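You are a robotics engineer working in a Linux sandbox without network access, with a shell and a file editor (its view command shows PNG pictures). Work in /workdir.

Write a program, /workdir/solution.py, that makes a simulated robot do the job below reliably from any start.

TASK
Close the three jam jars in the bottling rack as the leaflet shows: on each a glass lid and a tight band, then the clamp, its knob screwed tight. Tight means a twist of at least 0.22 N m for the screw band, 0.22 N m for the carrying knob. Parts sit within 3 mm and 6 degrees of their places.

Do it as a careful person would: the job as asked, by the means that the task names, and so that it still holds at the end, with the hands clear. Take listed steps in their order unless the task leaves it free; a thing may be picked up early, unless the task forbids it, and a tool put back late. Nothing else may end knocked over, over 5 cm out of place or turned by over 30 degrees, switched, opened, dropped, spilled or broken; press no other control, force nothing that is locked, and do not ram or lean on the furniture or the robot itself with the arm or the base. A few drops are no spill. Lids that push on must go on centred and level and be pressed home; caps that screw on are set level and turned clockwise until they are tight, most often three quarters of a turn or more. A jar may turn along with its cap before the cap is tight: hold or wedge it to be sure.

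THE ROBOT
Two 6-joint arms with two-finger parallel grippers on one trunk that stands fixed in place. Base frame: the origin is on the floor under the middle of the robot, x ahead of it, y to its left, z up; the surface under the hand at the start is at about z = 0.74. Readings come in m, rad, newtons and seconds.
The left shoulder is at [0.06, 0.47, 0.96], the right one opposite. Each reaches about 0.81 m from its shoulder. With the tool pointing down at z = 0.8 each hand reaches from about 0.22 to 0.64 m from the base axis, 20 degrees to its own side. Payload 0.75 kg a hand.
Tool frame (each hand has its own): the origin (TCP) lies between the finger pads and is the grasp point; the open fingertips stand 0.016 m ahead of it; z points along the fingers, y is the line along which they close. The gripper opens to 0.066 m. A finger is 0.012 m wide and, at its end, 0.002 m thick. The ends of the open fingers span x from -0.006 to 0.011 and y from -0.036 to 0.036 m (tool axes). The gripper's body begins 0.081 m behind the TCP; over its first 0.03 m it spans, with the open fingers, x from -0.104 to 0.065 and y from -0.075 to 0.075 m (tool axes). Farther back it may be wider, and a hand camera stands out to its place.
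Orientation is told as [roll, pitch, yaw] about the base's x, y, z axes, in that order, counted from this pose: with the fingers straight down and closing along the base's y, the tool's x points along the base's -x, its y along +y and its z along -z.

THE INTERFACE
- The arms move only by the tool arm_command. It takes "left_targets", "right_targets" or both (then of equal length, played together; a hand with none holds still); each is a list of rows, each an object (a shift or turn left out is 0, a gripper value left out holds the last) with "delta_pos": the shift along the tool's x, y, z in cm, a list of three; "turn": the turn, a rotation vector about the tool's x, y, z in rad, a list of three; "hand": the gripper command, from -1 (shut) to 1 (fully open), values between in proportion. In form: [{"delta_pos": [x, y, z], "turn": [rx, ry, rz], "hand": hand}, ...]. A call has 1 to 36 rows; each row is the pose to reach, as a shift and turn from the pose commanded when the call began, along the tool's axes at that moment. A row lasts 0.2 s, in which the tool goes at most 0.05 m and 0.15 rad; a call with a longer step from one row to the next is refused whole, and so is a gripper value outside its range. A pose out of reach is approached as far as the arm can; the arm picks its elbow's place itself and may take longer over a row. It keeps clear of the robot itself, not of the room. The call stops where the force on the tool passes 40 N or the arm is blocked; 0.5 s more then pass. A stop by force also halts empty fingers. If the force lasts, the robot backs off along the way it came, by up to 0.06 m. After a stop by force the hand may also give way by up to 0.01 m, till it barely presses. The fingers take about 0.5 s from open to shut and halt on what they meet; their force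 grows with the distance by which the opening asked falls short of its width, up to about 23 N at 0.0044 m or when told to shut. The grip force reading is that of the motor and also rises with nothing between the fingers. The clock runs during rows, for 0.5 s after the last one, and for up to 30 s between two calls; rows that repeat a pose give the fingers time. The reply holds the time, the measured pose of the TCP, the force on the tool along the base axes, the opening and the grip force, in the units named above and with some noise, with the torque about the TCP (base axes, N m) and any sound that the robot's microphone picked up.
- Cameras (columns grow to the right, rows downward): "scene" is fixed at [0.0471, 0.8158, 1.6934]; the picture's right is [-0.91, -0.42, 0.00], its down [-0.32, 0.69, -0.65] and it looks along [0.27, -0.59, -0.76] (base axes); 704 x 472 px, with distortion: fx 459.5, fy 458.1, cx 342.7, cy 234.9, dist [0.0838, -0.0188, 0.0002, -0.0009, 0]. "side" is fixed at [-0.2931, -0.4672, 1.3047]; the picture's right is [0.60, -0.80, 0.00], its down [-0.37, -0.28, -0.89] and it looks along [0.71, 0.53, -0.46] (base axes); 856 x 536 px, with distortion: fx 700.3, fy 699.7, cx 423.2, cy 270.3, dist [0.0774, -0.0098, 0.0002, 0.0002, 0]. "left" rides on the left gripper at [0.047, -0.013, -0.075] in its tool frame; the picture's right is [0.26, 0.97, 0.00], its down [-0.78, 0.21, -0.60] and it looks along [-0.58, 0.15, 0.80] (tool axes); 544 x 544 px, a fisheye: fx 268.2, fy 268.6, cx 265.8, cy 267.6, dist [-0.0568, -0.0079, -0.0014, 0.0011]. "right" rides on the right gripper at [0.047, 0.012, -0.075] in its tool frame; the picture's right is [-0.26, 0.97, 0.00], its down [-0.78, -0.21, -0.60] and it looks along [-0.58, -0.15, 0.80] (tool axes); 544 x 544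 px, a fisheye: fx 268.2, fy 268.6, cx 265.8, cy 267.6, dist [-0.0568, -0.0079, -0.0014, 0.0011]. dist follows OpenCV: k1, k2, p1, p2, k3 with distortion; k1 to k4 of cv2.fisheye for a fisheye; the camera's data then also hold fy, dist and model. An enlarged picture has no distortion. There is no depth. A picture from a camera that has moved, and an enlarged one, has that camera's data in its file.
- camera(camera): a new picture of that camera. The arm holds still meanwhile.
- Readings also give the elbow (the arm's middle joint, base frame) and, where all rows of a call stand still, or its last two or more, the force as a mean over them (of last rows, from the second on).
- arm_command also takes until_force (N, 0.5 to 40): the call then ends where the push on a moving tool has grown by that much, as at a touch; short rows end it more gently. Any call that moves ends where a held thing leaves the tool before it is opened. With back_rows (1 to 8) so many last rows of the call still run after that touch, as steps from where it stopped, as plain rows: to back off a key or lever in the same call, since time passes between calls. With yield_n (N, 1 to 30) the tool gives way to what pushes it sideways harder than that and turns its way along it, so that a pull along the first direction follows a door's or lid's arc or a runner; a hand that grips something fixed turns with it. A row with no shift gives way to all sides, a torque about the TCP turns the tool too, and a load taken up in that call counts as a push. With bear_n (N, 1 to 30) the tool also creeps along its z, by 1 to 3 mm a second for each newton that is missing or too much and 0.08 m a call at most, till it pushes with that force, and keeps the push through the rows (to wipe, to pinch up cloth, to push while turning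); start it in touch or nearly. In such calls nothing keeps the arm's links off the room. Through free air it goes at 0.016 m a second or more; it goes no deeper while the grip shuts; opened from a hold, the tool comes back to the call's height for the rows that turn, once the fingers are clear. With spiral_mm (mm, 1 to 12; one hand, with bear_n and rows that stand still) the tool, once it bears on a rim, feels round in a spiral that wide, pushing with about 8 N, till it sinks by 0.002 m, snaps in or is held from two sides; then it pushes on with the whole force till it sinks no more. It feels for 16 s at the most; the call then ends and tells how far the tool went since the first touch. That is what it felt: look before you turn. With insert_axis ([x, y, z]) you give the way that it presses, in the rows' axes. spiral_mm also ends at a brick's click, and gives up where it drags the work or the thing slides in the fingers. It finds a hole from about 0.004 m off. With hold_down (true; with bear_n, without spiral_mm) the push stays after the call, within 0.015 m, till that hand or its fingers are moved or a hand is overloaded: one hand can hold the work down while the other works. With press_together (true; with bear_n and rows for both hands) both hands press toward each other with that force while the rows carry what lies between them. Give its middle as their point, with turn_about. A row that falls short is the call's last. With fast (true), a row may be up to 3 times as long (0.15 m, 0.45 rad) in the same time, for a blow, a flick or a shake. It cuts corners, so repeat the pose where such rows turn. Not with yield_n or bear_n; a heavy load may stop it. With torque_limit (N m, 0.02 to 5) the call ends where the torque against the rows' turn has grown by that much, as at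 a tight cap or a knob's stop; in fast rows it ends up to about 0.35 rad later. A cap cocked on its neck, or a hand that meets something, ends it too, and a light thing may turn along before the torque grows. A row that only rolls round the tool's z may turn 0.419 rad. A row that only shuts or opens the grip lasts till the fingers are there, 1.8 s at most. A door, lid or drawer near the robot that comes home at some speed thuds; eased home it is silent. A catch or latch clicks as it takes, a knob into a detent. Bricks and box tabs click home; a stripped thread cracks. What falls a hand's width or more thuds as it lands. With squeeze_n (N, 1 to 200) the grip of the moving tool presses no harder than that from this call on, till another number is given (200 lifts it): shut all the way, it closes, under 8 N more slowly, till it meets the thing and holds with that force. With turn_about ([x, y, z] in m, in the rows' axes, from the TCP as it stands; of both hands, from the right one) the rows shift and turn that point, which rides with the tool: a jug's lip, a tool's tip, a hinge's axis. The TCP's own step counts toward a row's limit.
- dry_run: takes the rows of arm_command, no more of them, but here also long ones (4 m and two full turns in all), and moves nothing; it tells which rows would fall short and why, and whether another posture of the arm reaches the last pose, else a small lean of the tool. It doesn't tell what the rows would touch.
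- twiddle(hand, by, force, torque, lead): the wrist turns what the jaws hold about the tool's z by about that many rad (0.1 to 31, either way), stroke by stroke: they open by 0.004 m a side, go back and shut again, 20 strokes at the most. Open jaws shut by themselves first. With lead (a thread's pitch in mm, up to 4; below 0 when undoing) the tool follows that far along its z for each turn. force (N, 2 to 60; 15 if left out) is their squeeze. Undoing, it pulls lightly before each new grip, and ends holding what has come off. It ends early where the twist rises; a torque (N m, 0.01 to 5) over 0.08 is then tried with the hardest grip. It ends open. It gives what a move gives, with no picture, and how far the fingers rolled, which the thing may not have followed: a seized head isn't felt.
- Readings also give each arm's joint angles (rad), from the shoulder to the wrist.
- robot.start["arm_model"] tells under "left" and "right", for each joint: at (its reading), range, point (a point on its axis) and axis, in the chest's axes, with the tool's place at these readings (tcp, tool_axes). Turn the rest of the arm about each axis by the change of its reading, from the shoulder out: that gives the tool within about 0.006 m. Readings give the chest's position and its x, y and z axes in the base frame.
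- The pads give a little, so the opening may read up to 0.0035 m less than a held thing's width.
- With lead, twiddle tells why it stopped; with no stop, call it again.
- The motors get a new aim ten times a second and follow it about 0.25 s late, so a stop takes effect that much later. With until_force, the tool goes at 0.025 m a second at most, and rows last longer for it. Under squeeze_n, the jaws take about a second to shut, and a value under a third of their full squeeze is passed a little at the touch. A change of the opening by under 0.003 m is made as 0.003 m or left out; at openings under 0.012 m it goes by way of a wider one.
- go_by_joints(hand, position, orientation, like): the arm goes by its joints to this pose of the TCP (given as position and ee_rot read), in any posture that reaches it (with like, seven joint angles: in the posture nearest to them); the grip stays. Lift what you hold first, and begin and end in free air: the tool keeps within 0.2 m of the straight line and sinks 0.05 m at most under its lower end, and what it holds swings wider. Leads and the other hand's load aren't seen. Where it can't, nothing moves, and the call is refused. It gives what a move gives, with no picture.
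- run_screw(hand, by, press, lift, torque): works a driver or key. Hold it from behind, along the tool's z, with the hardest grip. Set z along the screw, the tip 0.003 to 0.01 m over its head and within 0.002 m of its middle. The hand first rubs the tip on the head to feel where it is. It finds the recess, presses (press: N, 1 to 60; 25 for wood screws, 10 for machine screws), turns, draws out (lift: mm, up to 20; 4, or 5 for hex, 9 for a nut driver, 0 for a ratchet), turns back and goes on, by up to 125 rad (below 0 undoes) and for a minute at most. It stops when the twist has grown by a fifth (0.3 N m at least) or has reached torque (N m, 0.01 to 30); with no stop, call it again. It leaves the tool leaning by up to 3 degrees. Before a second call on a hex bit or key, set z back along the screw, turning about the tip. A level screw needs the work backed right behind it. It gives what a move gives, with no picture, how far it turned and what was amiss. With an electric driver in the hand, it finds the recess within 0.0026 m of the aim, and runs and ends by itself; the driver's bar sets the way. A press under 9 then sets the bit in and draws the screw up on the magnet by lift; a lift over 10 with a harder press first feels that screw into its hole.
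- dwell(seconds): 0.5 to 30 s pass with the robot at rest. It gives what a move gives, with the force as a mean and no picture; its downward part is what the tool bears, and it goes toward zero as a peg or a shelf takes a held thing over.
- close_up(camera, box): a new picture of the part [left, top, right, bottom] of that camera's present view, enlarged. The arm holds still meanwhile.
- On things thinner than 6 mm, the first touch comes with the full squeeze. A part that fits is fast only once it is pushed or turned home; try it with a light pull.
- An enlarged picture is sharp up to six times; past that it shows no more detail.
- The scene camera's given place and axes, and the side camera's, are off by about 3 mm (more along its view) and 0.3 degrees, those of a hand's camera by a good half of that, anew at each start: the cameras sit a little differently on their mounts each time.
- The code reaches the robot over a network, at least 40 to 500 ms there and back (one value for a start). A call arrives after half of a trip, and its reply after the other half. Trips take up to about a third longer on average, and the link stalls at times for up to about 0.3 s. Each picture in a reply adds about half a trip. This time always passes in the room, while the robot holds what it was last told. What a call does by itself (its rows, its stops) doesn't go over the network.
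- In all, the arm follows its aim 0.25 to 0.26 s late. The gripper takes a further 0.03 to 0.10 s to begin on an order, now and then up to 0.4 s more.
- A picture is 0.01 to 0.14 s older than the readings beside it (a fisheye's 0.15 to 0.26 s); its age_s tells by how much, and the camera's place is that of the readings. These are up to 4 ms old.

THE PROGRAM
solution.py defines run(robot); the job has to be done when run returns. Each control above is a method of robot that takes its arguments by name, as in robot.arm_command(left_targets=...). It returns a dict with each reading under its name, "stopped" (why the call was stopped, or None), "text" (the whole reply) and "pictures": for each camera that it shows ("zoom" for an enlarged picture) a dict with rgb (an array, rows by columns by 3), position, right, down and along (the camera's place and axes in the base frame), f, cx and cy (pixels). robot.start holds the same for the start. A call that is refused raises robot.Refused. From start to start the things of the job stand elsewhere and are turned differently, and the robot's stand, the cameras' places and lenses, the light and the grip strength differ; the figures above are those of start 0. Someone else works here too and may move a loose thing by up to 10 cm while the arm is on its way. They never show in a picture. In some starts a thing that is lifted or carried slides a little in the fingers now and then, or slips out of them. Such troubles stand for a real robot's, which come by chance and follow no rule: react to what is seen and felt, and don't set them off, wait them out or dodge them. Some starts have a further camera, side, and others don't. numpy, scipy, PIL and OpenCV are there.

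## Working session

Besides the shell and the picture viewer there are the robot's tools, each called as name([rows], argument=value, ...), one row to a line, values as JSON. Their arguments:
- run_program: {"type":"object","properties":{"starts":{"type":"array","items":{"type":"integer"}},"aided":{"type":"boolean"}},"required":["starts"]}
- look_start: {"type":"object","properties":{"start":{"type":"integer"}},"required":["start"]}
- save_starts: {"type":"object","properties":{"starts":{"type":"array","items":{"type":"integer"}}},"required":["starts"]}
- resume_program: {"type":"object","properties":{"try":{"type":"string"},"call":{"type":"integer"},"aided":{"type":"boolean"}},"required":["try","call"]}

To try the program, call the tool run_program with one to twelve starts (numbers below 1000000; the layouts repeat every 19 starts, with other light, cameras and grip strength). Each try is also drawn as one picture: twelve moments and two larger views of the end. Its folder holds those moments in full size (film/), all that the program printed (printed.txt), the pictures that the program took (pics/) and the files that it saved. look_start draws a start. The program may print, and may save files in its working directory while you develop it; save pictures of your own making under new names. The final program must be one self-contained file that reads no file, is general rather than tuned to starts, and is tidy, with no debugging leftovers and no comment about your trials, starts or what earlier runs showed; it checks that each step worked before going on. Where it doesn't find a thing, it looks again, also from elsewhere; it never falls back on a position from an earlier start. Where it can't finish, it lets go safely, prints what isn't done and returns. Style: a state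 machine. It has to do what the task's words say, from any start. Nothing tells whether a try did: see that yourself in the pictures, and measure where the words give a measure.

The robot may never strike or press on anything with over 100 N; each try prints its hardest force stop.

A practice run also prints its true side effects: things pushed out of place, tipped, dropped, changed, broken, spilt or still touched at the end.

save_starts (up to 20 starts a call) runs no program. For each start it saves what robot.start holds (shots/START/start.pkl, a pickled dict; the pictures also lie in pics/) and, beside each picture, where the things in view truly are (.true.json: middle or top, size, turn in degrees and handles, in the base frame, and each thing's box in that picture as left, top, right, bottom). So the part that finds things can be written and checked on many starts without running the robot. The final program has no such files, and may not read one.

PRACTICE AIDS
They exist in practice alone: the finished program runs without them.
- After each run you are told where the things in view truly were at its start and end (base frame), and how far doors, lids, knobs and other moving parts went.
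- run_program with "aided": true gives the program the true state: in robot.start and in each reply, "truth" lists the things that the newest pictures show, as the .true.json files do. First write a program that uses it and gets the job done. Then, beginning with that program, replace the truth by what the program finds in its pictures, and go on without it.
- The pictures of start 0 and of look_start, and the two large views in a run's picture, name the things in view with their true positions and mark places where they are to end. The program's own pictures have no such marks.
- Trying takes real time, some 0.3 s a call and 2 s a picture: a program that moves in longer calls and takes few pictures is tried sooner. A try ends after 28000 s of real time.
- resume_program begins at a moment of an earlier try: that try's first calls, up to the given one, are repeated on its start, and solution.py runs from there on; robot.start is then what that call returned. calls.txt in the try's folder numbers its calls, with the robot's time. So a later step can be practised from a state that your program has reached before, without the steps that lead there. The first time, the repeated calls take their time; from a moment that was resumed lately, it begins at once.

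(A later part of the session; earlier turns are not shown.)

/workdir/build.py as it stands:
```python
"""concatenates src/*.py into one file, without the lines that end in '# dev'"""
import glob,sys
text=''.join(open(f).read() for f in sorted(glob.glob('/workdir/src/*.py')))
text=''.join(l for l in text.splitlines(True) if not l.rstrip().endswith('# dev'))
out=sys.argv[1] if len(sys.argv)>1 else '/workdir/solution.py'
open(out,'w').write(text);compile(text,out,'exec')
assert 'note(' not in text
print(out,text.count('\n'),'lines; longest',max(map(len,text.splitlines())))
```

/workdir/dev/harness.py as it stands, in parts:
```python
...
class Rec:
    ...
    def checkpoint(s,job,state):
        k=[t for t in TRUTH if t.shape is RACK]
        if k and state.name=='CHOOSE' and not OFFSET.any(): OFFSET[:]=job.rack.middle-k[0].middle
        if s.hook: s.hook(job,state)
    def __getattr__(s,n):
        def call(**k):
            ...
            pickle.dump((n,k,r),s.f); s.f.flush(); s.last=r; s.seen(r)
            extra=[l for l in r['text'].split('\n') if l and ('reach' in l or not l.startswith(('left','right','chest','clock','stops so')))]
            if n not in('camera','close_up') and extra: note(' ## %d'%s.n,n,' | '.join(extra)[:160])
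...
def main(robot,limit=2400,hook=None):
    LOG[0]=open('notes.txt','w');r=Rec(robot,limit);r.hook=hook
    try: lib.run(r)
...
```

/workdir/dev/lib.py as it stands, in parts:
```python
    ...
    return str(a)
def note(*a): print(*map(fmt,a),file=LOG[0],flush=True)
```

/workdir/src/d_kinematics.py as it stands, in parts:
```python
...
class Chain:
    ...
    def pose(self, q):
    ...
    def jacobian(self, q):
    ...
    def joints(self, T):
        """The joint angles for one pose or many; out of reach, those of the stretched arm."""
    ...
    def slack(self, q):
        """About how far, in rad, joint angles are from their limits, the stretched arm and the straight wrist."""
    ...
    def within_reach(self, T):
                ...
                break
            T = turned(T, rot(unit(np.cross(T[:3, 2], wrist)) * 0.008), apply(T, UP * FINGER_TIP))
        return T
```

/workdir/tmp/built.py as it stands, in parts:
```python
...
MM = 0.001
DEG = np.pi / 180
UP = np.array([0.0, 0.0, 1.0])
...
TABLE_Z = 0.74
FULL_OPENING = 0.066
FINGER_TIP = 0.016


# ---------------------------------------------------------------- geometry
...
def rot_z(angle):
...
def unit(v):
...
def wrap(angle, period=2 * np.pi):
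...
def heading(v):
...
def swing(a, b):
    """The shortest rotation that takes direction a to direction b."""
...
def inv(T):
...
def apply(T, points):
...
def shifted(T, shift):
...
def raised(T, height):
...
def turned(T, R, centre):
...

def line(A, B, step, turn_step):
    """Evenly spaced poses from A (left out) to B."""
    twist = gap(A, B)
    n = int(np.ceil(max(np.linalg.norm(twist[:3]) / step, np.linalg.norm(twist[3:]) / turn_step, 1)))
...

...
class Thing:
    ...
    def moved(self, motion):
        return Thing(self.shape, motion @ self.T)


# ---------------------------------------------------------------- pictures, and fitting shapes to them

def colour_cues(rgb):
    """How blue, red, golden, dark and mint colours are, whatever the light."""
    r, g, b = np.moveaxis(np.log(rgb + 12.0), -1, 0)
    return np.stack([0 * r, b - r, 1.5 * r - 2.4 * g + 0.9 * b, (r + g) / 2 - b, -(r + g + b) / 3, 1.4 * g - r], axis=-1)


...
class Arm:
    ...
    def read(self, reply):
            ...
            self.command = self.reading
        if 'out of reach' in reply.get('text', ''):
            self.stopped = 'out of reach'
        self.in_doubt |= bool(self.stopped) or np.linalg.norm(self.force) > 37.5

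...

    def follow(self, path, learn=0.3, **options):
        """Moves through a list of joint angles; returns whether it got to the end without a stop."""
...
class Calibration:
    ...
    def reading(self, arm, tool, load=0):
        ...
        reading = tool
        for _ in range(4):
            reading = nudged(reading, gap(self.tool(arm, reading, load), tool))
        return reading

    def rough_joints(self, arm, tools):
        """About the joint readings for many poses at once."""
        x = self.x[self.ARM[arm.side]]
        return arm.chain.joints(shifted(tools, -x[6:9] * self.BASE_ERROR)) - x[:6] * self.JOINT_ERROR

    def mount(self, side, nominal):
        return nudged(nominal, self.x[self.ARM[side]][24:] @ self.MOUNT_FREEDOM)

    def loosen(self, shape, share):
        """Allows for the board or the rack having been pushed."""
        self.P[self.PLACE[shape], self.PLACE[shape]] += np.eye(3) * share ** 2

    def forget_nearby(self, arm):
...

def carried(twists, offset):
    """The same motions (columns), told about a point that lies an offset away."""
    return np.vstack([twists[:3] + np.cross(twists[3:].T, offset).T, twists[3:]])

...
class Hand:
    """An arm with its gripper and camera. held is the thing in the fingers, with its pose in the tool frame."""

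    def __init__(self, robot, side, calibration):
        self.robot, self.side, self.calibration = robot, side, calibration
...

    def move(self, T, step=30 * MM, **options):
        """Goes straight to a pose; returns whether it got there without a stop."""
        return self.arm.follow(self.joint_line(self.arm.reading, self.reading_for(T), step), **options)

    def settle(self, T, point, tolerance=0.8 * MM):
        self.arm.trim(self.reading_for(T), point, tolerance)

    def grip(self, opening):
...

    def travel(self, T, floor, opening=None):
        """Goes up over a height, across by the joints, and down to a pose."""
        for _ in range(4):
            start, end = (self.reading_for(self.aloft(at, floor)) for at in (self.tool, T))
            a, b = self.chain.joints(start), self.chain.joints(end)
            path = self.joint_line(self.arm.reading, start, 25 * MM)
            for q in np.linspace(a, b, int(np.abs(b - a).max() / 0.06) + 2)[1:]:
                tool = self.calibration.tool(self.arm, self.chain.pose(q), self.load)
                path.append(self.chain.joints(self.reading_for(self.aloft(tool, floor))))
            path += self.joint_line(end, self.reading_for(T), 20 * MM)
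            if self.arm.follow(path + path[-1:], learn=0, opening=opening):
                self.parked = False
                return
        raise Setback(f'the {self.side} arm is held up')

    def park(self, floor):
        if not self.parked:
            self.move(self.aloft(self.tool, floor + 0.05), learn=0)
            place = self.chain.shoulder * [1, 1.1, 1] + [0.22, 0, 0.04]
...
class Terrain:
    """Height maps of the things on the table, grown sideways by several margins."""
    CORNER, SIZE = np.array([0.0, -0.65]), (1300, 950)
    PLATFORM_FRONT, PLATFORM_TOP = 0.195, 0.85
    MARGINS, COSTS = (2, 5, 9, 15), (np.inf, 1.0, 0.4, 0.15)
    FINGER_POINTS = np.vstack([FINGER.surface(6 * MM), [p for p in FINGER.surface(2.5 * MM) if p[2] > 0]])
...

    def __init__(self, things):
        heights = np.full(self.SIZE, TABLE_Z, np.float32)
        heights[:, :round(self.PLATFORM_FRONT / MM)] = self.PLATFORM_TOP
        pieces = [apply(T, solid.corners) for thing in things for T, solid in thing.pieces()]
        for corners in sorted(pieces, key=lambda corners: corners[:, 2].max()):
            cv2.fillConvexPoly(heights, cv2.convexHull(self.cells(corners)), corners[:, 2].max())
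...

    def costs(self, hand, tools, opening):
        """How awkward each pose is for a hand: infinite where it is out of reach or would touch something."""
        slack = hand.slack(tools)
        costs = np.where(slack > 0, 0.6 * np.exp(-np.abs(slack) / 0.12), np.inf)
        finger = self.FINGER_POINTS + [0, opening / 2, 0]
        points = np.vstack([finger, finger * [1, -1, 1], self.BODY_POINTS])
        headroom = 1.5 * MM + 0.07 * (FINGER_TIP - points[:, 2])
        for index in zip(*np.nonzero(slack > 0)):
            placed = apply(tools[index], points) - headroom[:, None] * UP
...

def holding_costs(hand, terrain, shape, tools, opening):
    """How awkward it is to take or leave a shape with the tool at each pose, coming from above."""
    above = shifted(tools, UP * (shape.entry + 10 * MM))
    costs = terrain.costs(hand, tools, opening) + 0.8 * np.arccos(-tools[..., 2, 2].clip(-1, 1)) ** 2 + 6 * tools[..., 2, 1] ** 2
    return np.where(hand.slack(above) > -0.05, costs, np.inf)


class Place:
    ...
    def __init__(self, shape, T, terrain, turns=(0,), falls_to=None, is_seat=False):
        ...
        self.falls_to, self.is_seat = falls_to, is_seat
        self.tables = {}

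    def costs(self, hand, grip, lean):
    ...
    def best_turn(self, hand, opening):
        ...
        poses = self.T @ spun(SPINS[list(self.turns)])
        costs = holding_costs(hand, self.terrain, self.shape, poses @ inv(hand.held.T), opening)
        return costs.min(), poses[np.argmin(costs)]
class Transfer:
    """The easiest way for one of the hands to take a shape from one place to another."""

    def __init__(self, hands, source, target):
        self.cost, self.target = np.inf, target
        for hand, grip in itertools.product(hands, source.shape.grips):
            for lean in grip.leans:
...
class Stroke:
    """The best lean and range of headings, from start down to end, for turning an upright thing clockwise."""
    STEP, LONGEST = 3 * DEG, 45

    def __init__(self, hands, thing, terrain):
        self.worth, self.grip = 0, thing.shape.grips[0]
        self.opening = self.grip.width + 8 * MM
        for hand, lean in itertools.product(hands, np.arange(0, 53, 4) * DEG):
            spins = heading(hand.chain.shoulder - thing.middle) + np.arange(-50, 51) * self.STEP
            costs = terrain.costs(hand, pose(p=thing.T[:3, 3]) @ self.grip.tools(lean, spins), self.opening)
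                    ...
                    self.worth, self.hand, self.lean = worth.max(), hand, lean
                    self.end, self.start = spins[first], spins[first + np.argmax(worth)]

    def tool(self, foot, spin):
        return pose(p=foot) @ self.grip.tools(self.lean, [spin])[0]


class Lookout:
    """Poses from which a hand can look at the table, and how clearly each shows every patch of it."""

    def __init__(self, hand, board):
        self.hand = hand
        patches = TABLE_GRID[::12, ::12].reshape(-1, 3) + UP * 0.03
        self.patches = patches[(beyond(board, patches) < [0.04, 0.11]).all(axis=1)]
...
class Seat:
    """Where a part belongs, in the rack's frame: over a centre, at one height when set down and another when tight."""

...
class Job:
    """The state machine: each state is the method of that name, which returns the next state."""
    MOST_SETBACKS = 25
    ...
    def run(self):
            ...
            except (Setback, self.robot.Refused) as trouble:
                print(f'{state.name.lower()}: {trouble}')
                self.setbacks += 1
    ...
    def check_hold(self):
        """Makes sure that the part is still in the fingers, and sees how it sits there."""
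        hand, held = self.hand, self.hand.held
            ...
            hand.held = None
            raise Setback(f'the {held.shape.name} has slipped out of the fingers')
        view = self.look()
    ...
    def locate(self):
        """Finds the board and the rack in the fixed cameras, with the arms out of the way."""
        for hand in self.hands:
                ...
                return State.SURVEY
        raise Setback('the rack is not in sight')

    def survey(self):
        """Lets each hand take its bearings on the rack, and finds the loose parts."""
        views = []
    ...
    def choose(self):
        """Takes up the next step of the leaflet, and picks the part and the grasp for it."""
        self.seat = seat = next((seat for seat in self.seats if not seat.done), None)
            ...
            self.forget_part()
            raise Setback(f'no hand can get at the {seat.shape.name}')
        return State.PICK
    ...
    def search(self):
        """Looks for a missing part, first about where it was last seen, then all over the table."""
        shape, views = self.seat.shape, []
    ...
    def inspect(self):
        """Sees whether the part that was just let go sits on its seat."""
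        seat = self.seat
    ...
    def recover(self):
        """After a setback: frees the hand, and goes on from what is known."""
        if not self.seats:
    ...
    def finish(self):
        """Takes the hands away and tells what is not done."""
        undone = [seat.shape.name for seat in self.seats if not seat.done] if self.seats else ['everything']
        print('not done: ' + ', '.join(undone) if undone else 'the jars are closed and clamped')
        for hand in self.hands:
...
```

View /workdir/tmp/m.png

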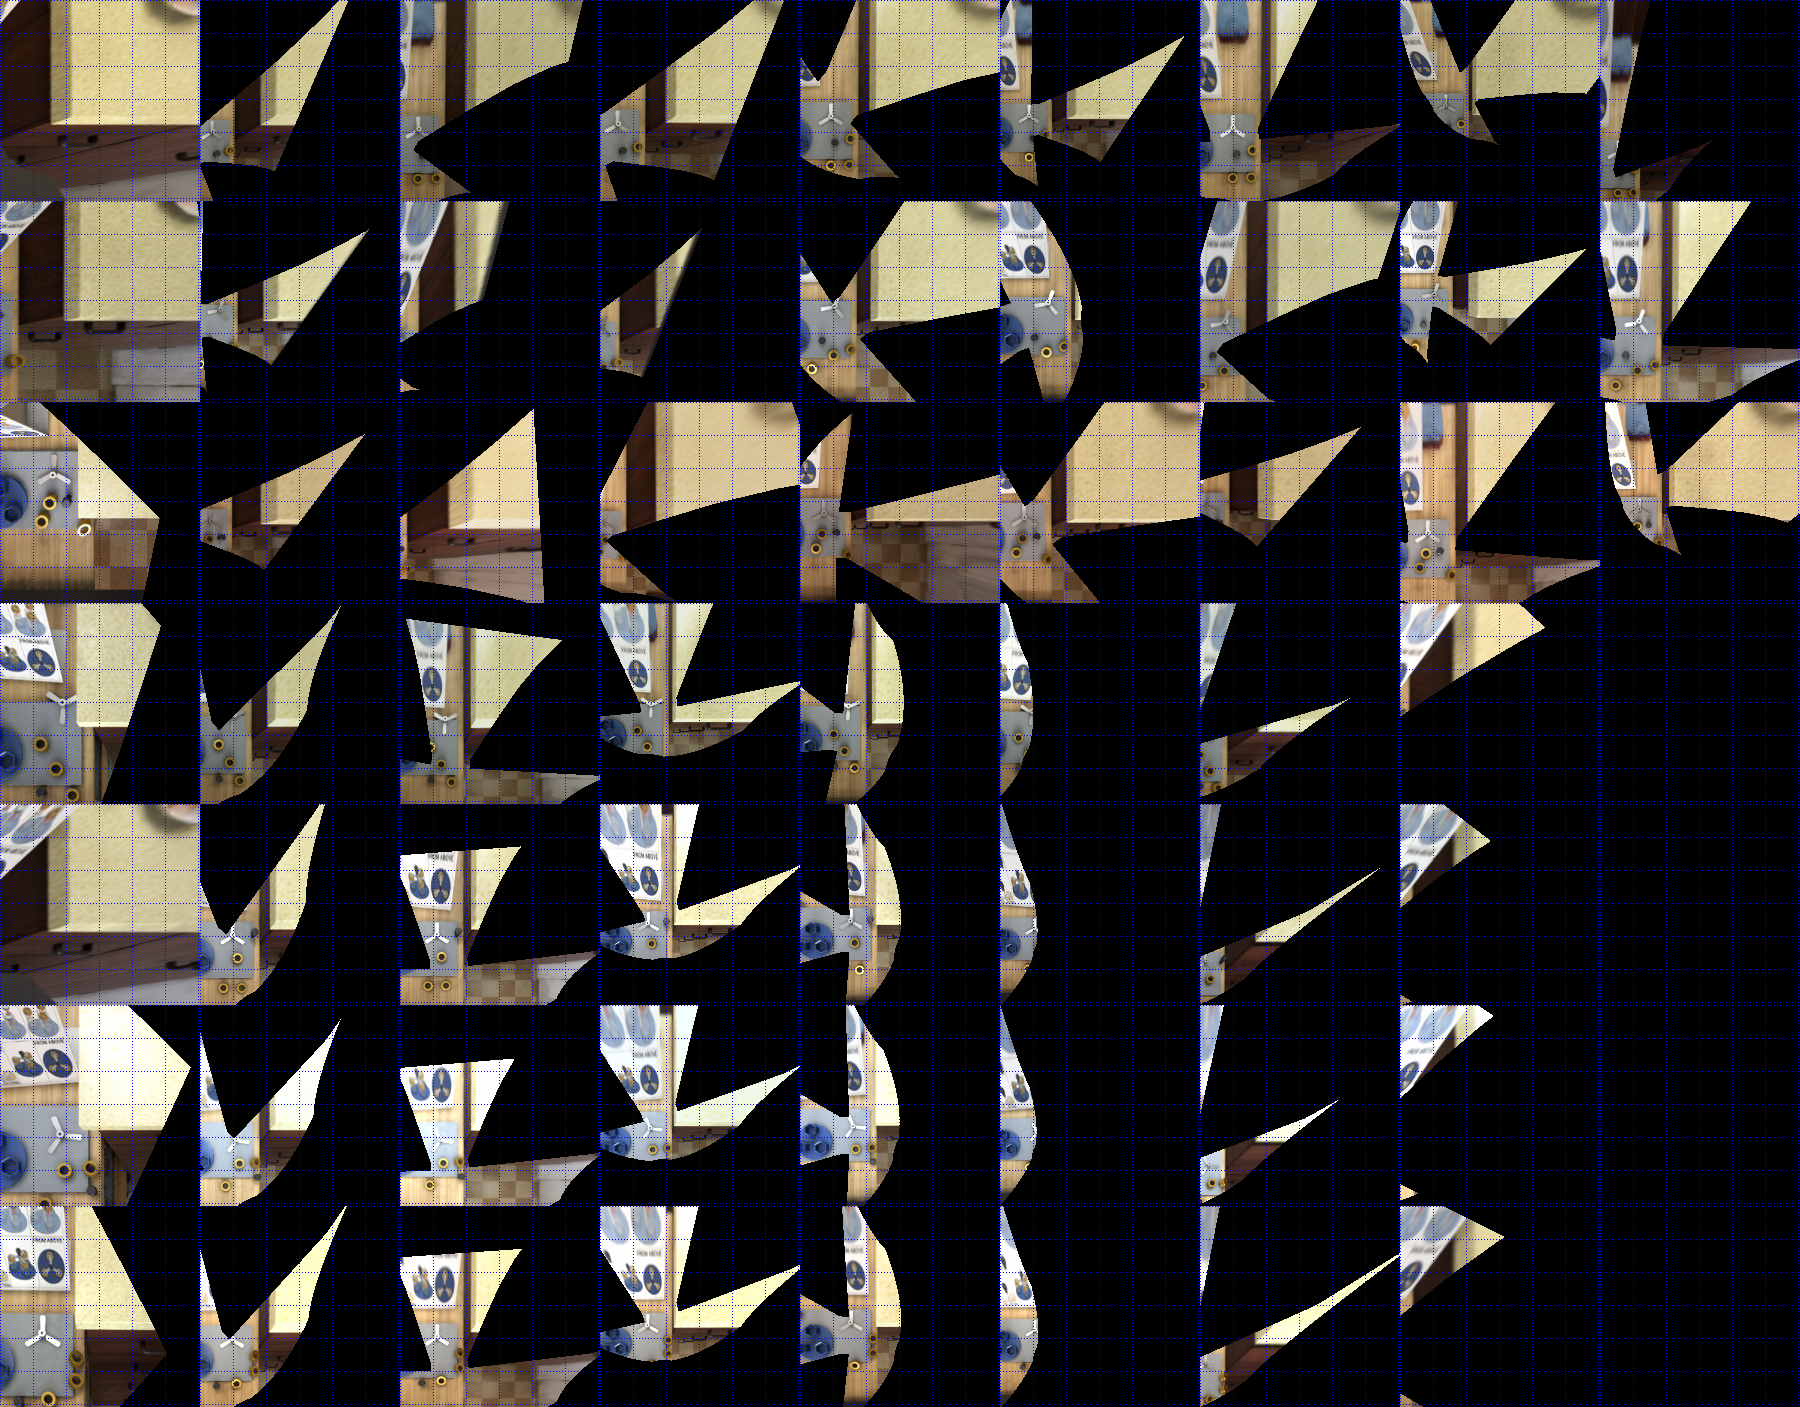

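```bash
cd /workdir
python3 - <<'E'
def sub(p,*pairs):
    s=open(p).read()
    for a,b in pairs:
        assert s.count(a)==1,(p,a,s.count(a))
        s=s.replace(a,b)
    open(p,'w').write(s)
s=open('src/e_arm.py').read()
s=s[:s.index('    def follow(')]+'''    def follow(self, path, learn=0, jump=False, **options):
        """Moves through a list of joint angles; returns whether it got to the end without a stop."""
        if self.in_doubt:
            self.jump(self.chain.pose(self.q - self.lags.mean(axis=0)))
            note('   resync', '#%d' % self.robot.n)  # dev
        q, commands = self.q, [self.command]
        lag = q - self.chain.joints(self.command)
        way = np.zeros(6)
        for index, goal in enumerate(path):
            pull = np.clip(np.abs(goal - q) / 0.002, 0, 1)
            way += (np.sign(goal - q) - way) * pull
            lag += (np.where(goal > q, self.lags[1], self.lags[0]) - lag) * pull
            for stage in [goal] if index else [q, goal]:
                commands += line(commands[-1], self.chain.pose(stage - lag), 48 * MM, 0.145)
            q = goal
        if jump:
            self.jump(commands[-1])
        else:
            self.send(commands[1:], **options)
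        if not self.stopped:
            self.lags[(way > 0).astype(int), range(6)] += learn * np.abs(way) * np.clip(self.q - q, -0.02, 0.02)
            self.lags = self.USUAL_LAGS + np.clip(self.lags - self.USUAL_LAGS, -0.03, 0.03)
        return not self.stopped

    def trim(self, T, point, tolerances):
        """Corrects the pose about a point of the tool, sparing the sticky shoulder where it can."""
        lags = self.lags.copy()
        for _ in range(5):
            error = gap(self.reading @ pose(p=point), T @ pose(p=point)) / tolerances
            if np.linalg.norm(error) < 1 or self.hindered:
                return
            J = carried(self.chain.jacobian(self.q), self.reading[:3, :3] @ point) / tolerances[:, None]
            for used in ([1, 0, 1, 1, 1, 1], [1] * 6):
                step = np.linalg.lstsq(J * used, error, rcond=1e-4)[0]
                if np.linalg.norm(J @ step - error) < 0.7:
                    break
            self.follow([self.q + step], learn=0.3, jump=True)
        if np.linalg.norm(error) > 2:
            self.lags = lags
'''
open('src/e_arm.py','w').write(s)
sub('src/e_arm.py',("""        if 'out of reach' in reply.get('text', ''):
            self.stopped = 'out of reach'
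""","""        self.hindered = any(words in reply.get('text', '') for words in ('out of reach', 'leant on'))
        self.stopped = self.stopped or self.hindered
"""))
s=open('src/f_calibration.py').read()
i=s.index('\n\ndef carried');car=s[i:];open('src/f_calibration.py','w').write(s[:i])
sub('src/a_geometry.py',('\n\ndef line(A',car+'\n\ndef line(A'))
sub('src/f_calibration.py',('''    def loosen(self, shape, share):
        """Allows for the board or the rack having been pushed."""
        self.P[self.PLACE[shape], self.PLACE[shape]] += np.eye(3) * share ** 2
''','''    def loosen(self, share):
        """Allows for the rack having been pushed, and the board a little with it."""
        self.P[60:, 60:] += np.diag(share * np.array([0.3, 0.3, 0.2, 1, 1, 3])) ** 2
'''))
sub('src/g_hand.py',('''    def move(self, T, step=30 * MM, **options):
        """Goes straight to a pose; returns whether it got there without a stop."""
        return self.arm.follow(self.joint_line(self.arm.reading, self.reading_for(T), step), **options)

    def settle(self, T, point, tolerance=0.8 * MM):
        self.arm.trim(self.reading_for(T), point, tolerance)
''','''    def persist(self, plan, **options):
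        """Follows the path that plan gives, anew after a stop that only the joints' friction has caused."""
        for _ in range(4):
            if self.arm.follow(plan(), **options):
                return
            if self.arm.hindered or self.arm.force[2] > 25:
                break
        raise Setback(f'the {self.side} arm is held up')

    def move(self, T, step=5 * MM, learn=0):
        """Goes straight to a pose."""
        self.persist(lambda: self.joint_line(self.arm.reading, self.reading_for(T), step), learn=learn)

    def settle(self, T, point, sideways, vertical):
        """Brings a point of the tool to where it is at the pose, within so many millimetres."""
        self.arm.trim(self.reading_for(T), point, np.r_[sideways, sideways, vertical, [25 * sideways] * 3] * MM)
'''),('''        for _ in range(4):
            start, end = (self.reading_for(self.aloft(at, floor)) for at in (self.tool, T))
            a, b = self.chain.joints(start), self.chain.joints(end)
            path = self.joint_line(self.arm.reading, start, 25 * MM)
            for q in np.linspace(a, b, int(np.abs(b - a).max() / 0.06) + 2)[1:]:
                tool = self.calibration.tool(self.arm, self.chain.pose(q), self.load)
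                path.append(self.chain.joints(self.reading_for(self.aloft(tool, floor))))
            path += self.joint_line(end, self.reading_for(T), 20 * MM)
            if self.arm.follow(path + path[-1:], learn=0, opening=opening):
                self.parked = False
                return
        raise Setback(f'the {self.side} arm is held up')
''','''        start, end = (self.reading_for(self.aloft(at, floor)) for at in (self.tool, T))
        a, b = self.chain.joints(start), self.chain.joints(end)
        path = self.joint_line(self.arm.reading, start, 25 * MM)
        for q in np.linspace(a, b, int(np.max(np.abs(b - a) / self.STRIDES)) + 2)[1:]:
            tool = self.calibration.tool(self.arm, self.chain.pose(q), self.load)
            path.append(self.chain.joints(self.reading_for(self.aloft(tool, floor))))
        path += self.joint_line(end, self.reading_for(T), 20 * MM)
        return path + path[-1:]

    def travel(self, T, floor, opening=None):
        self.parked = False
        self.persist(lambda: self.way_to(T, floor), opening=opening)
'''),('''    def travel(self, T, floor, opening=None):
        """Goes up over a height, across by the joints, and down to a pose."""
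''','''    def way_to(self, T, floor):
        """Joint angles that lead up over a height, across, and down to a pose."""
'''),("self.move(self.aloft(self.tool, floor + 0.05), learn=0)","self.move(self.aloft(self.tool, floor + 0.05), 30 * MM)"),
('''with its pose in the tool frame."""
''','''with its pose in the tool frame."""
    STRIDES = np.array([0.06, 0.06, 0.08, 0.1, 0.1, 0.12])
'''))
sub('src/i_planning.py',('''    """Height maps of the things on the table, grown sideways by several margins."""''',
'''    """Height maps, grown sideways by several margins, of the things, the robot's platform and the counter."""'''),
("    PLATFORM_FRONT, PLATFORM_TOP = 0.195, 0.85\n","    PLATFORM, COUNTER = box([0, 0.195], [-1, 1], [0.85]), box([-0.005, 1], [-1, -0.312], [0.165])\n"),
('''    def __init__(self, things):
        heights = np.full(self.SIZE, TABLE_Z, np.float32)
        heights[:, :round(self.PLATFORM_FRONT / MM)] = self.PLATFORM_TOP
        pieces = [apply(T, solid.corners) for thing in things for T, solid in thing.pieces()]
''','''    def __init__(self, board, things, failed_tools):
        self.failed_tools = failed_tools
        heights = np.full(self.SIZE, TABLE_Z, np.float32)
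        pieces = [apply(T, solid.corners) for thing in (board, *things) for T, solid in thing.pieces()]
        pieces += [self.PLATFORM, self.COUNTER + board.T[:3, 3]]
'''),
('''    def costs(self, hand, tools, opening):''','''    def costs(self, hand, tools, opening, leeway=0):'''),
('''        slack = hand.slack(tools)
        costs = np.where(slack > 0, 0.6 * np.exp(-np.abs(slack) / 0.12), np.inf)
''','''        slack = hand.slack(tools) + 0.12 * leeway
        costs = np.where(slack > 0, 0.6 * np.exp(-np.abs(slack) / 0.12), np.inf)
        for failed in self.failed_tools:
            costs += 1.5 * np.exp(-(((tools - failed) / [0.4, 0.4, 0.4, 0.03]) ** 2).sum(axis=(1, 2)))
'''),
("headroom = 1.5 * MM + 0.07 * (FINGER_TIP - points[:, 2])\n        for index in zip(*np.nonzero(slack > 0)):","headroom = (1.5 - 3 * leeway) * MM + (0.07 - 0.05 * leeway) * (FINGER_TIP - points[:, 2])\n        for index in np.flatnonzero(slack > 0):"),
('''def holding_costs(hand, terrain, shape, tools, opening):''','''def holding_costs(hand, terrain, shape, tools, opening, leeway=0):'''),
('''    above = shifted(tools, UP * (shape.entry + 10 * MM))
    costs = terrain.costs(hand, tools, opening) + 0.8 * np.arccos(-tools[..., 2, 2].clip(-1, 1)) ** 2 + 6 * tools[..., 2, 1] ** 2
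    return np.where(hand.slack(above) > -0.05, costs, np.inf)
''','''    askew = 0.8 * np.arccos(-tools[:, 2, 2].clip(-1, 1)) ** 2 + 6 * tools[:, 2, 1] ** 2
    within_reach = hand.slack(raised(tools, shape.entry + 10 * MM)) > -0.05 - 0.25 * leeway
    return np.where(within_reach, askew + terrain.costs(hand, tools, opening, leeway), np.inf)
'''),("poses @ inv(hand.held.T), opening)","poses @ inv(hand.held.T), opening, leeway=1)"),
('''    def tool(self, foot, spin):
        return pose(p=foot) @ self.grip.tools(self.lean, [spin])[0]
''','''    def tool(self, thing, spin):
        return pose(p=thing.T[:3, 3]) @ self.grip.tools(self.lean, [spin])[0]
'''))
E
cat > src/j_job.py <<'E'


# ---------------------------------------------------------------- what is known about the table

class Seat:
    """Where a part belongs, in the rack's frame: over a centre, at one height when set down and another when tight."""

    def __init__(self, shape, centre, height, tight_height=None):
        self.shape = shape
        self.T = pose(p=np.r_[centre, height] * MM)
        self.tight_height = tight_height and tight_height * MM
        self.vacate()

    def vacate(self):
        self.part, self.turned, self.tight = None, 0, False

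    @property
    def done(self):
        return self.part is not None and (self.tight or self.tight_height is None)

    @property
    def turn_left(self):
        """About how far, in rad, the thread has still to run."""
        return 2 * np.pi * (self.T[2, 3] - self.tight_height) / self.shape.pitch - self.turned


class Bench:
    """The board, the rack, its seats in the leaflet's order, and the parts that still lie about."""

    def __init__(self, calibration):
        self.marks = calibration.marks
        sockets = sorted(SOCKETS, key=lambda centre: -self.rack.T[0, :2] @ centre)
        self.seats = [Seat(shape, centre, *heights)
                      for shape, *heights in ((JAR, 10), (LID, 78.3), (BAND, 80, 74.8)) for centre in sockets]
        self.seats += [Seat(CLAMP, (0, 0), 95.5), Seat(KNOB, (0, 0), 119, 111.5)]
        self.loose, self.failed_tools = [], []

    @property
    def board(self):
        return self.marks[BOARD]

    @property
    def rack(self):
        return self.marks[RACK]

    def seated(self, seat):
        return seat.part.moved(self.rack.T)

    def things(self):
        return [self.rack] + [self.seated(seat) for seat in self.seats if seat.part] + self.loose

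    def beside(self, point):
        """The rack, and all parts but those right at, over or under a point."""
        return [thing for thing in self.things()
                if thing.shape is RACK or np.linalg.norm((thing.middle - point)[:2]) > 12 * MM]

    def terrain(self, point, without=None):
        return Terrain(self.board, [thing for thing in self.beside(point) if thing is not without], self.failed_tools)

    def missing(self, shape):
        return (sum(seat.shape is shape and not seat.part for seat in self.seats)
                - sum(thing.shape is shape for thing in self.loose))

    def find(self, shape, views):
        if self.missing(shape):
            self.loose += find_parts(shape, self.missing(shape), views, self.board, self.things())

    def measure(self, view, thing, shift, turn, spin, R=None):
        """The thing where the view shows it, or None; it may be off by about so many millimetres and degrees."""
        own = thing.T[:3, :3]
        basis = np.vstack([freedom(np.multiply(shift, MM), np.multiply(turn, DEG) * np.array([1, 1, R is not None]),
                                   own if R is None else R),
                           freedom(0, [0, 0, spin * DEG * bool(thing.shape.period)], own)])
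        fit = search([view], [thing], basis, thing.middle, self.beside(thing.middle))
        note('  measure n%d q%.2f x%.1f' % (fit.count, fit.quality, fit.x @ fit.x), fit.x @ basis, thing.moved(fit.move))  # dev
        record('measure', shape=thing.shape.name, T=fit.move @ thing.T, T0=thing.T)  # dev
        return thing.moved(fit.move) if fit.merit > thing.shape.enough else None

    def route(self, hands, seat):
        """The loose part that is easiest to bring to a seat, and the first transfer on its way."""
        parts = [thing for thing in self.loose if thing.shape is seat.shape]
        best, T = (np.inf, None, parts[0]), self.rack.T @ seat.T
        for changes, part in itertools.product(range(3), parts):
            if best[0] > changes * (CHANGE_COST + 0.4):
                source = Place(seat.shape, part.T, self.terrain(part.middle))
                goal = Place(seat.shape, T, self.terrain(T[:3, 3], part), seat.shape.turns, is_seat=True)
                options = [(*route, part) for route in routes(hands, source, goal, self.board, changes)]
                best = min([best, *options], key=lambda option: option[0])
        note(' route', best[2], best[0], *([best[1].text, best[1].target.T[:3, 3]] if best[1] else []))  # dev
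        return best[2], best[1]


# ---------------------------------------------------------------- the job

class State(enum.Enum):
    LOCATE = enum.auto()
    SURVEY = enum.auto()
    CHOOSE = enum.auto()
    SEARCH = enum.auto()
    APPROACH = enum.auto()
    GRASP = enum.auto()
    CARRY = enum.auto()
    LOWER = enum.auto()
    INSPECT = enum.auto()
    ENGAGE = enum.auto()
    TWIST = enum.auto()
    VERIFY = enum.auto()
    REVIEW = enum.auto()
    RECOVER = enum.auto()
    FINISH = enum.auto()
    END = enum.auto()


class Job:
    """The state machine: each state is the method of that name, which returns the next state."""
    MOST_SETBACKS = 25

    def __init__(self, robot):
        self.robot = robot
        self.calibration = Calibration()
        self.hands = [Hand(robot, side, self.calibration) for side in ('right', 'left')]
        self.hand = self.hands[0]
        self.bench, self.lookouts = None, {}
        self.seat = self.part = self.transfer = self.aim = self.stroke = self.last_seen = None
        self.setbacks = self.tries = 0

    def run(self):
        state = State.LOCATE
        while state is not State.END:
            note(state.name, 't=%.0f' % self.robot.clock, '#%d' % self.robot.n)  # dev
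            self.robot.checkpoint(self, state)  # dev
            try:
                state = getattr(self, state.name.lower())()
            except (Setback, self.robot.Refused) as trouble:
                print(f'{state.name.lower()}: {trouble}')
                note('!!! SETBACK', trouble)  # dev
                self.setbacks += 1
                if state is State.FINISH:
                    state = State.END
                else:
                    state = State.RECOVER if self.setbacks <= self.MOST_SETBACKS else State.FINISH

    @property
    def safe_height(self):
        return TABLE_Z + 0.185

    def use(self, hand):
        for other in self.hands:
            if other is not hand:
                other.park(self.safe_height)
        self.hand = hand

    def look(self):
        return self.hand.look([seat.part for seat in self.bench.seats if seat.done], self.bench.loose)

    def look_around(self, hand, centre, radius, count):
        """Pictures of a region, each from a new place."""
        self.use(hand)
        interest, views = self.lookouts[hand].interest(centre, radius), []
        for _ in range(count):
            hand.travel(self.lookouts[hand].next_pose(interest), self.safe_height, FULL_OPENING)
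            views.append(self.look())
        return views

    def check_hold(self):
        """Makes sure that the part is still in the fingers, and sees how it sits there."""
        hand, held = self.hand, self.hand.held
        if hand.arm.opening < self.transfer.grip.width - 12 * MM:
            hand.held = None
            raise Setback(f'the {held.shape.name} has slipped out of the fingers')
        view = self.look()
        tool = hand.tool
        seen = (self.bench.measure(view, held.moved(tool), [2, 1, 2], [2, 4, 2], 1, tool[:3, :3])
                or self.bench.measure(view, held.moved(tool), [5, 1, 5], [5, 14, 5], 12, tool[:3, :3]))
        if seen:
            hand.held = seen.moved(inv(tool))
        self.last_seen = hand.held.moved(tool).middle
        return view

    def release(self):
        """Opens the fingers gently and draws them up."""
        hand = self.hand
        hand.grip(hand.arm.opening + 6 * MM)
        hand.held = None
        hand.grip(hand.arm.opening + 8 * MM)
        hand.move(raised(hand.tool, 20 * MM), 7 * MM)
        hand.move(raised(hand.tool, 25 * MM), 12 * MM)

    def locate(self):
        """Finds the board and the rack in the fixed cameras, with the arms out of the way."""
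        for hand in self.hands:
            hand.park(self.safe_height)
        cameras = [name for name in ('scene', 'side') if name in self.robot.start['pictures']]
        fresh = (self.robot.camera(camera=name)['pictures'][name] for name in cameras)
        for picture in itertools.chain(fresh, (self.robot.start['pictures'][name] for name in cameras)):
            found = find_rack([View(picture)])
            if found:
                note(*found)  # dev
                self.calibration.marks.update(zip((BOARD, RACK), found))
                self.bench = Bench(self.calibration)
                self.lookouts = {hand: Lookout(hand, self.bench.board) for hand in self.hands}
                return State.SURVEY
        raise Setback('the rack is not in sight')

    def survey(self):
        """Lets each hand take its bearings on the rack, and finds the loose parts."""
        views = []
        for hand in self.hands:
            side = self.bench.board.middle + [0, np.sign(hand.chain.shoulder[1]) * 0.24, 0]
            views += self.look_around(hand, self.bench.rack.middle, 0.15, 3)[1:]
            views += self.look_around(hand, side, 0.27, 5)
        note(self.bench.board, self.bench.rack)  # dev
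        for shape in (JAR, BAND, CLAMP, KNOB, LID):
            self.bench.find(shape, views)
        return State.CHOOSE

    def choose(self):
        """Takes up the next step of the leaflet, and picks the part and the grasp for it."""
        self.seat = seat = next((seat for seat in self.bench.seats if not seat.done), None)
        self.tries, self.aim = 0, None
        if seat is None:
            return State.REVIEW
        if seat.part:
            return State.ENGAGE
        if self.last_seen is not None or not any(thing.shape is seat.shape for thing in self.bench.loose):
            return State.SEARCH
        self.part, self.transfer = self.bench.route(self.hands, seat)
        if not self.transfer:
            self.lose_track()
            raise Setback(f'no hand can get at the {seat.shape.name}')
        return State.APPROACH

    def lose_track(self):
        self.last_seen = self.part.middle
        self.bench.loose.remove(self.part)

    def keep_track(self, part):
        self.last_seen = None
        self.bench.loose.append(part)

    def search(self):
        """Looks for a missing part, first about where it was last seen, then all over the table."""
        shape, views = self.seat.shape, []
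        regions = [] if self.last_seen is None else [(self.last_seen, 0.13, 3)]
        regions += [(self.bench.board.middle + [0, y, 0], 0.27, 5) for y in (0.2, -0.2)]
        self.last_seen, missing = None, self.bench.missing(shape)
        for centre, radius, count in regions:
            hand = min(self.hands, key=lambda hand: np.linalg.norm(hand.chain.shoulder - centre))
            views += self.look_around(hand, centre, radius, count)
            self.bench.find(shape, views)
            if self.bench.missing(shape) < missing:
                return State.CHOOSE
        raise Setback(f'a {shape.name} is not to be seen')

    def approach(self):
        """Goes over the part and looks whether it still lies there."""
        hand, grasp, part = self.transfer.hand, self.transfer.grasp, self.part
        self.use(hand)
        self.aim = part.T @ grasp
        hand.travel(raised(self.aim, part.over(self.aim) + 25 * MM), self.safe_height, self.transfer.grip.opening)
        seen = self.bench.measure(self.look(), part, 2.5, 4, 4)
        self.lose_track()
        if not seen:
            self.aim = None
            raise Setback(f'the {part.shape.name} is not where it was')
        self.part = seen = seen.levelled(5 * DEG)
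        change = gap(self.aim, seen.T @ grasp)
        if np.linalg.norm(change[3:]) > 8 * DEG:
            self.keep_track(seen)
            raise Setback(f'the {part.shape.name} lies otherwise than it seemed')
        self.aim = seen.T @ grasp if hand.slack(seen.T @ grasp) > -0.03 else shifted(self.aim, change[:3])
        return State.GRASP

    def grasp(self):
        """Lowers the open fingers around the part, shuts them and lifts it."""
        hand, grip, tool, name = self.hand, self.transfer.grip, self.aim, self.part.shape.name
        way_out, clear = unit(UP - tool[:3, 1] * tool[2, 1]), self.part.over(tool) + 4 * MM
        hand.move(shifted(tool, way_out * (clear + 10 * MM)), learn=0.6)
        hand.move(shifted(tool, way_out * clear), learn=0.6)
        hand.settle(shifted(tool, way_out * clear), TIPS, 2, 3)
        hand.move(tool)
        miss = apply(hand.tool, TIPS) - apply(tool, TIPS)
        note('  down', miss, hand.arm.force * MM)  # dev
        if np.linalg.norm(miss) > 6 * MM:
            raise Setback(f'the fingers do not get down to the {name}')
        hand.settle(tool, TIPS, 1.3, 1.5)
        hand.grip(0)
        note('  shut', hand.arm.opening / MM, apply(hand.tool, TIPS) - apply(tool, TIPS), self.part)  # dev
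        if not -11 * MM < hand.arm.opening - grip.width < 2 * MM:
            raise Setback(f'the fingers have missed the {name}')
        hand.held = self.part.moved(inv(hand.tool))
        hand.held.T[1, 3] -= apply(hand.held.T, UP * grip.height)[1]
        hand.move(raised(hand.tool, 30 * MM), 10 * MM)
        self.aim = None
        self.check_hold()
        return State.CARRY

    def tool_at(self, height):
        """The tool's pose when the part that it holds is so high over where it is to go."""
        return raised(self.bench.rack.T @ self.transfer.landing, height) @ inv(self.hand.held.T)

    def carry(self):
        """Carries the part over its place or, if it cannot be put there as it is held, over free ground."""
        hand, transfer = self.hand, self.transfer
        cost, T = transfer.target.best_turn(hand, transfer.grip.opening)
        if cost == np.inf or self.tries > 2:
            terrain = Terrain(self.bench.board, self.bench.things(), self.bench.failed_tools)
            stations = sum(way_stations(hand.held.shape, self.bench.board, terrain), [])
            transfer.target = min(stations, key=lambda station: station.best_turn(hand, transfer.grip.opening)[0])
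            cost, T = transfer.target.best_turn(hand, transfer.grip.opening)
        note('  place cost', cost, T[:3, 3])  # dev
        transfer.landing = inv(self.bench.rack.T) @ T
        self.aim = self.tool_at(0)
        hand.travel(self.tool_at(transfer.target.entry + 24 * MM), self.safe_height)
        self.check_hold()
        return State.LOWER

    def lower(self):
        """Lines the part up by sight, sets it down and lets go."""
        hand, target, shape = self.hand, self.transfer.target, self.hand.held.shape

        def off():
            return ((hand.tool - self.tool_at(0)) @ hand.held.T)[:3, 3]

        hand.move(self.tool_at(target.entry + 14 * MM), learn=0.6)
        hand.move(self.tool_at(target.entry + 5 * MM), learn=0.6)
        for _ in range(3 * target.is_seat):
            hand.settle(self.tool_at(target.entry + 5 * MM), hand.held.T[:3, 3], 0.7, 3)
            self.check_hold()
            note('  hover', off())  # dev
            if np.linalg.norm(off()[:2]) < MM:
                break
        hand.move(self.tool_at(0), 4 * MM)
        note('  down', off(), hand.arm.force * MM)  # dev
        if off()[2] > 1.2 * MM:
            hand.move(self.tool_at(-min(off()[2], 4 * MM)), 2 * MM)
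        self.calibration.loosen(0.1 * target.is_seat)
        self.check_hold()
        note('  down', off(), hand.arm.force * MM)  # dev
        if off()[2] > 4 * MM and target.is_seat:
            raise Setback(f'the {shape.name} does not go down on its seat')
        self.part = hand.held.moved(hand.tool)
        self.release()
        self.aim = None
        if target.is_seat:
            return State.INSPECT
        self.keep_track(Thing(shape, target.falls_to.T) if target.falls_to else self.part.levelled(20 * DEG))
        return State.CHOOSE

    def inspect(self):
        """Sees whether the part that was just let go sits on its seat."""
        seat, shape = self.seat, self.seat.shape
        view = self.look()
        expected = Thing(shape, self.bench.rack.T @ self.transfer.landing)
        seen = self.bench.measure(view, expected, 2, 3, 5)
        if not seen:
            raise Setback(f'the {shape.name} is not on its seat')
        off = gap(expected.T, seen.T)
        note('  seated', off[:3], tilt(seen.T) / DEG, off[5] / DEG)  # dev
        if np.linalg.norm(off[:3]) > 4 * MM or tilt(seen.T) > 7 * DEG or (shape is CLAMP and abs(off[5]) > 3.5 * DEG):
            self.keep_track(seen)
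            raise Setback(f'the {shape.name} sits badly')
        seat.part, self.last_seen = Thing(shape, self.transfer.landing), None
        return State.CHOOSE

    def sight(self):
        """Sees where the part that is being screwed down is now; returns its height in the rack."""
        seat = self.seat
        self.calibration.loosen(0.2)
        view = self.look()
        seen = self.bench.measure(view, self.bench.seated(seat), [1.2, 1.2, 2], 2, 14)
        if not seen:
            return None
        foot = apply(inv(self.bench.rack.T), seen.T[:3, 3])
        seat.part.T = shifted(seat.part.T, 0.6 * (foot - seat.part.T[:3, 3]))
        return foot[2]

    def wrench(self, spin, height=0):
        """The tool's pose around the part that is being screwed down."""
        return raised(self.stroke.tool(self.bench.seated(self.seat), spin), height)

    def engage(self):
        """Puts the open fingers around a band or the knob."""
        part = self.bench.seated(self.seat)
        self.stroke = stroke = Stroke(self.hands, part, self.bench.terrain(part.middle))
        if not stroke.worth:
            raise Setback(f'no hand can turn the {part.shape.name}')
        hand = stroke.hand
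        note(' stroke', hand.side, stroke.lean / DEG, *((np.array([stroke.start, stroke.end]) - heading(hand.chain.shoulder - part.middle)) / DEG))  # dev
        self.use(hand)
        self.aim = self.wrench(stroke.end)
        hand.travel(self.wrench(stroke.end, 30 * MM), self.safe_height, stroke.opening)
        if self.sight() is None:
            self.seat.vacate()
            self.last_seen = part.middle
            raise Setback(f'the {part.shape.name} is no longer on its seat')
        hand.move(self.wrench(stroke.end, 17 * MM), learn=0.6)
        hand.settle(self.wrench(stroke.end, 17 * MM), TIPS, 1.5, 3)
        hand.move(self.wrench(stroke.end))
        return State.TWIST

    def sweep(self, end, pitch=0, **options):
        """Swings the hand round the part to a heading, sinking by the pitch with each turn."""
        hand, start = self.hand, self.stroke.spin
        spins = np.linspace(start, end, int(abs(end - start) / (7 * DEG)) + 2)[1:]
        tools = [self.wrench(spin, (spin - start) / (2 * np.pi) * pitch) for spin in spins]
        if not hand.arm.follow([hand.chain.joints(hand.reading_for(tool)) for tool in tools], **options):
            end += wrap(heading(hand.tool[:, 0]) - end)
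            self.tries += 1
        if hand.arm.hindered or self.tries > 12:
            raise Setback(f'the {hand.side} arm is held up')
        self.stroke.spin = end
        return start - end

    def twist(self):
        """One stroke: swings back, grips, and turns clockwise till the stroke ends or the part resists."""
        hand, seat, stroke = self.hand, self.seat, self.stroke
        while stroke.spin < stroke.start:
            self.sweep(stroke.start, learn=0.3)
        if stroke.count % 3 == 0:
            self.sight()
        stroke.count += 1
        hand.settle(self.wrench(stroke.spin), TIPS, 1.6, 2.5)
        hand.grip(0)
        resistance = 0
        while resistance < 4 and stroke.spin > stroke.end - 4 * DEG * resistance + DEG:
            if abs(hand.arm.opening + 1.5 * MM - stroke.grip.width) > 3.5 * MM:
                raise Setback(f'the fingers do not sit on the {seat.shape.name}')
            step = min(max(seat.turn_left - 70 * DEG, 14 * DEG), stroke.spin - stroke.end)
            step = self.sweep(stroke.spin - (4 * DEG if resistance or stroke.resisted else step), seat.shape.pitch)
            seat.turned += step
            seat.part.T = raised(seat.part.T, -seat.shape.pitch * step / (2 * np.pi)) @ pose(rot_z(-step))
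            twist = stroke.twist(hand.arm.moment[2])
            resistance = resistance + (2 if twist > 0.36 else 1) if twist > 0.2 else 0
            note('  turn %d: %.0f w%.1f Mz %.2f %.2f lag %.1f' % (stroke.count, seat.turned / DEG, hand.arm.opening / MM, hand.arm.moment[2], twist, wrap(heading(hand.tool[:, 0]) - stroke.spin) / DEG), hand.arm.force * MM, apply(hand.tool, TIPS) - apply(self.wrench(stroke.spin), TIPS), self.bench.seated(seat))  # dev
        hand.grip(stroke.opening)
        stroke.resisted = stroke.resisted + 1 if resistance >= 4 else 0
        return State.VERIFY if stroke.resisted == 2 or seat.turn_left < -3 * np.pi else State.TWIST

    def verify(self):
        """Sees whether the part that resisted two strokes has also run all the way down its thread."""
        seat = self.seat
        self.hand.move(raised(self.hand.tool, 25 * MM), 7 * MM)
        height = self.sight()
        note('  height', height and (height - seat.tight_height) / MM)  # dev
        if height is None or height > seat.tight_height + 2.5 * MM or not self.stroke.resisted:
            seat.turned = 0
            raise Setback(f'the {seat.shape.name} is not tight')
        seat.tight = True
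        return State.CHOOSE

    def review(self):
        return State.FINISH

    def recover(self):
        """After a setback: frees the hand, and goes on from what is known."""
        if not self.bench:
            return State.LOCATE
        if self.aim is not None:
            self.bench.failed_tools.append(self.aim)
        self.aim = None
        self.calibration.loosen(0.4)
        if self.hand.held:
            self.tries += 1
            return State.CARRY
        self.release()
        return State.CHOOSE

    def finish(self):
        """Takes the hands away and tells what is not done."""
        undone = [seat.shape.name for seat in self.bench.seats if not seat.done] if self.bench else ['everything']
        print('not done: ' + ', '.join(undone) if undone else 'the jars are closed and clamped')
        for hand in self.hands:
            hand.park(self.safe_height)
        return State.END


def run(robot):
    Job(robot).run()
E
cat > dev/sub.py <<'E'
def sub(p,*pairs):
    p='/workdir/'+p;s=open(p).read()
    for a,b in pairs:
        assert s.count(a)==1,(p,a,s.count(a))
        s=s.replace(a,b)
    open(p,'w').write(s)
E
PYTHONPATH=dev python3 - <<'E'
from sub import sub
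sub('src/a_geometry.py',("FINGER_TIP = 0.016\n","FINGER_TIP = 0.016\nTIPS = UP * FINGER_TIP\n"))
sub('src/d_kinematics.py',("UP * FINGER_TIP","TIPS"))
sub('src/b_shapes.py',('''        return Thing(self.shape, motion @ self.T)
''','''        return Thing(self.shape, motion @ self.T)

    def levelled(self, most):
        """The thing set upright, unless it is tilted by more than so much."""
        return self if tilt(self.T) > most else Thing(self.shape, turned(self.T, swing(self.T[:3, 2], UP), self.middle))

    def over(self, tool):
        """How far its top stands over the fingertips of a tool."""
        return max(apply(T, solid.corners)[:, 2].max() for T, solid in self.pieces()) - apply(tool, TIPS)[2]
'''))
sub('src/i_planning.py',("        self.tables = {}\n","        self.entry = shape.entry if is_seat else 3 * MM\n        self.tables = {}\n"),
('''from one place to another."""
''','''from one place to another.

    landing is where the shape is to be set down, in the rack's frame, once it is in the fingers.
    """
'''),("self.cost, self.target = np.inf, target","self.cost, self.target, self.landing = np.inf, target, None"),
('''for turning an upright thing clockwise."""
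''','''for turning an upright thing clockwise.

    spin: the hand's present heading; count: the strokes made; resisted: how many in a row met a tight thread.
    """
'''),("        self.opening = self.grip.width + 8 * MM\n","        self.opening = self.grip.width + 8 * MM\n        self.count, self.resisted, self.moments = 0, 0, [0.12]\n"),
("spins[first + np.argmax(worth)]\n","spins[first + np.argmax(worth)]\n                    self.spin = self.end\n"),
('''self.grip.tools(self.lean, [spin])[0]
''','''self.grip.tools(self.lean, [spin])[0]

    def twist(self, moment):
        """By how much a moment exceeds what the joints' friction shows while the thread runs free."""
        excess = moment - np.median(self.moments)
        if excess < 0.2:
            self.moments.append(moment)
        return excess
'''))
sub('dev/lib.py',("def note(*a)","REC=[None]\ndef record(name,**k):\n    if REC[0]: REC[0].note(name,n=REC[0].n,**k)\ndef note(*a)"))
sub('dev/harness.py',("job.rack.middle","job.bench.rack.middle"),("r.hook=hook","r.hook=hook;REC[0]=r"),("'clock','stops so'","'clock','stops so','hardest press'"))
E
cat > solution.py <<'E'
import sys,os; sys.path.insert(0,'/workdir/dev')
import harness
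def hook(job,state):
    if state.name=='SURVEY': job.bench.seats=job.bench.seats[2:9:3]
def run(robot): harness.main(robot,800,hook)
E
python3 build.py tmp/built.py; python3 -m pyflakes tmp/built.py 2>&1 | head
```

```text
tmp/built.py 1714 lines; longest 138
python3.13: No module named pyflakes
```

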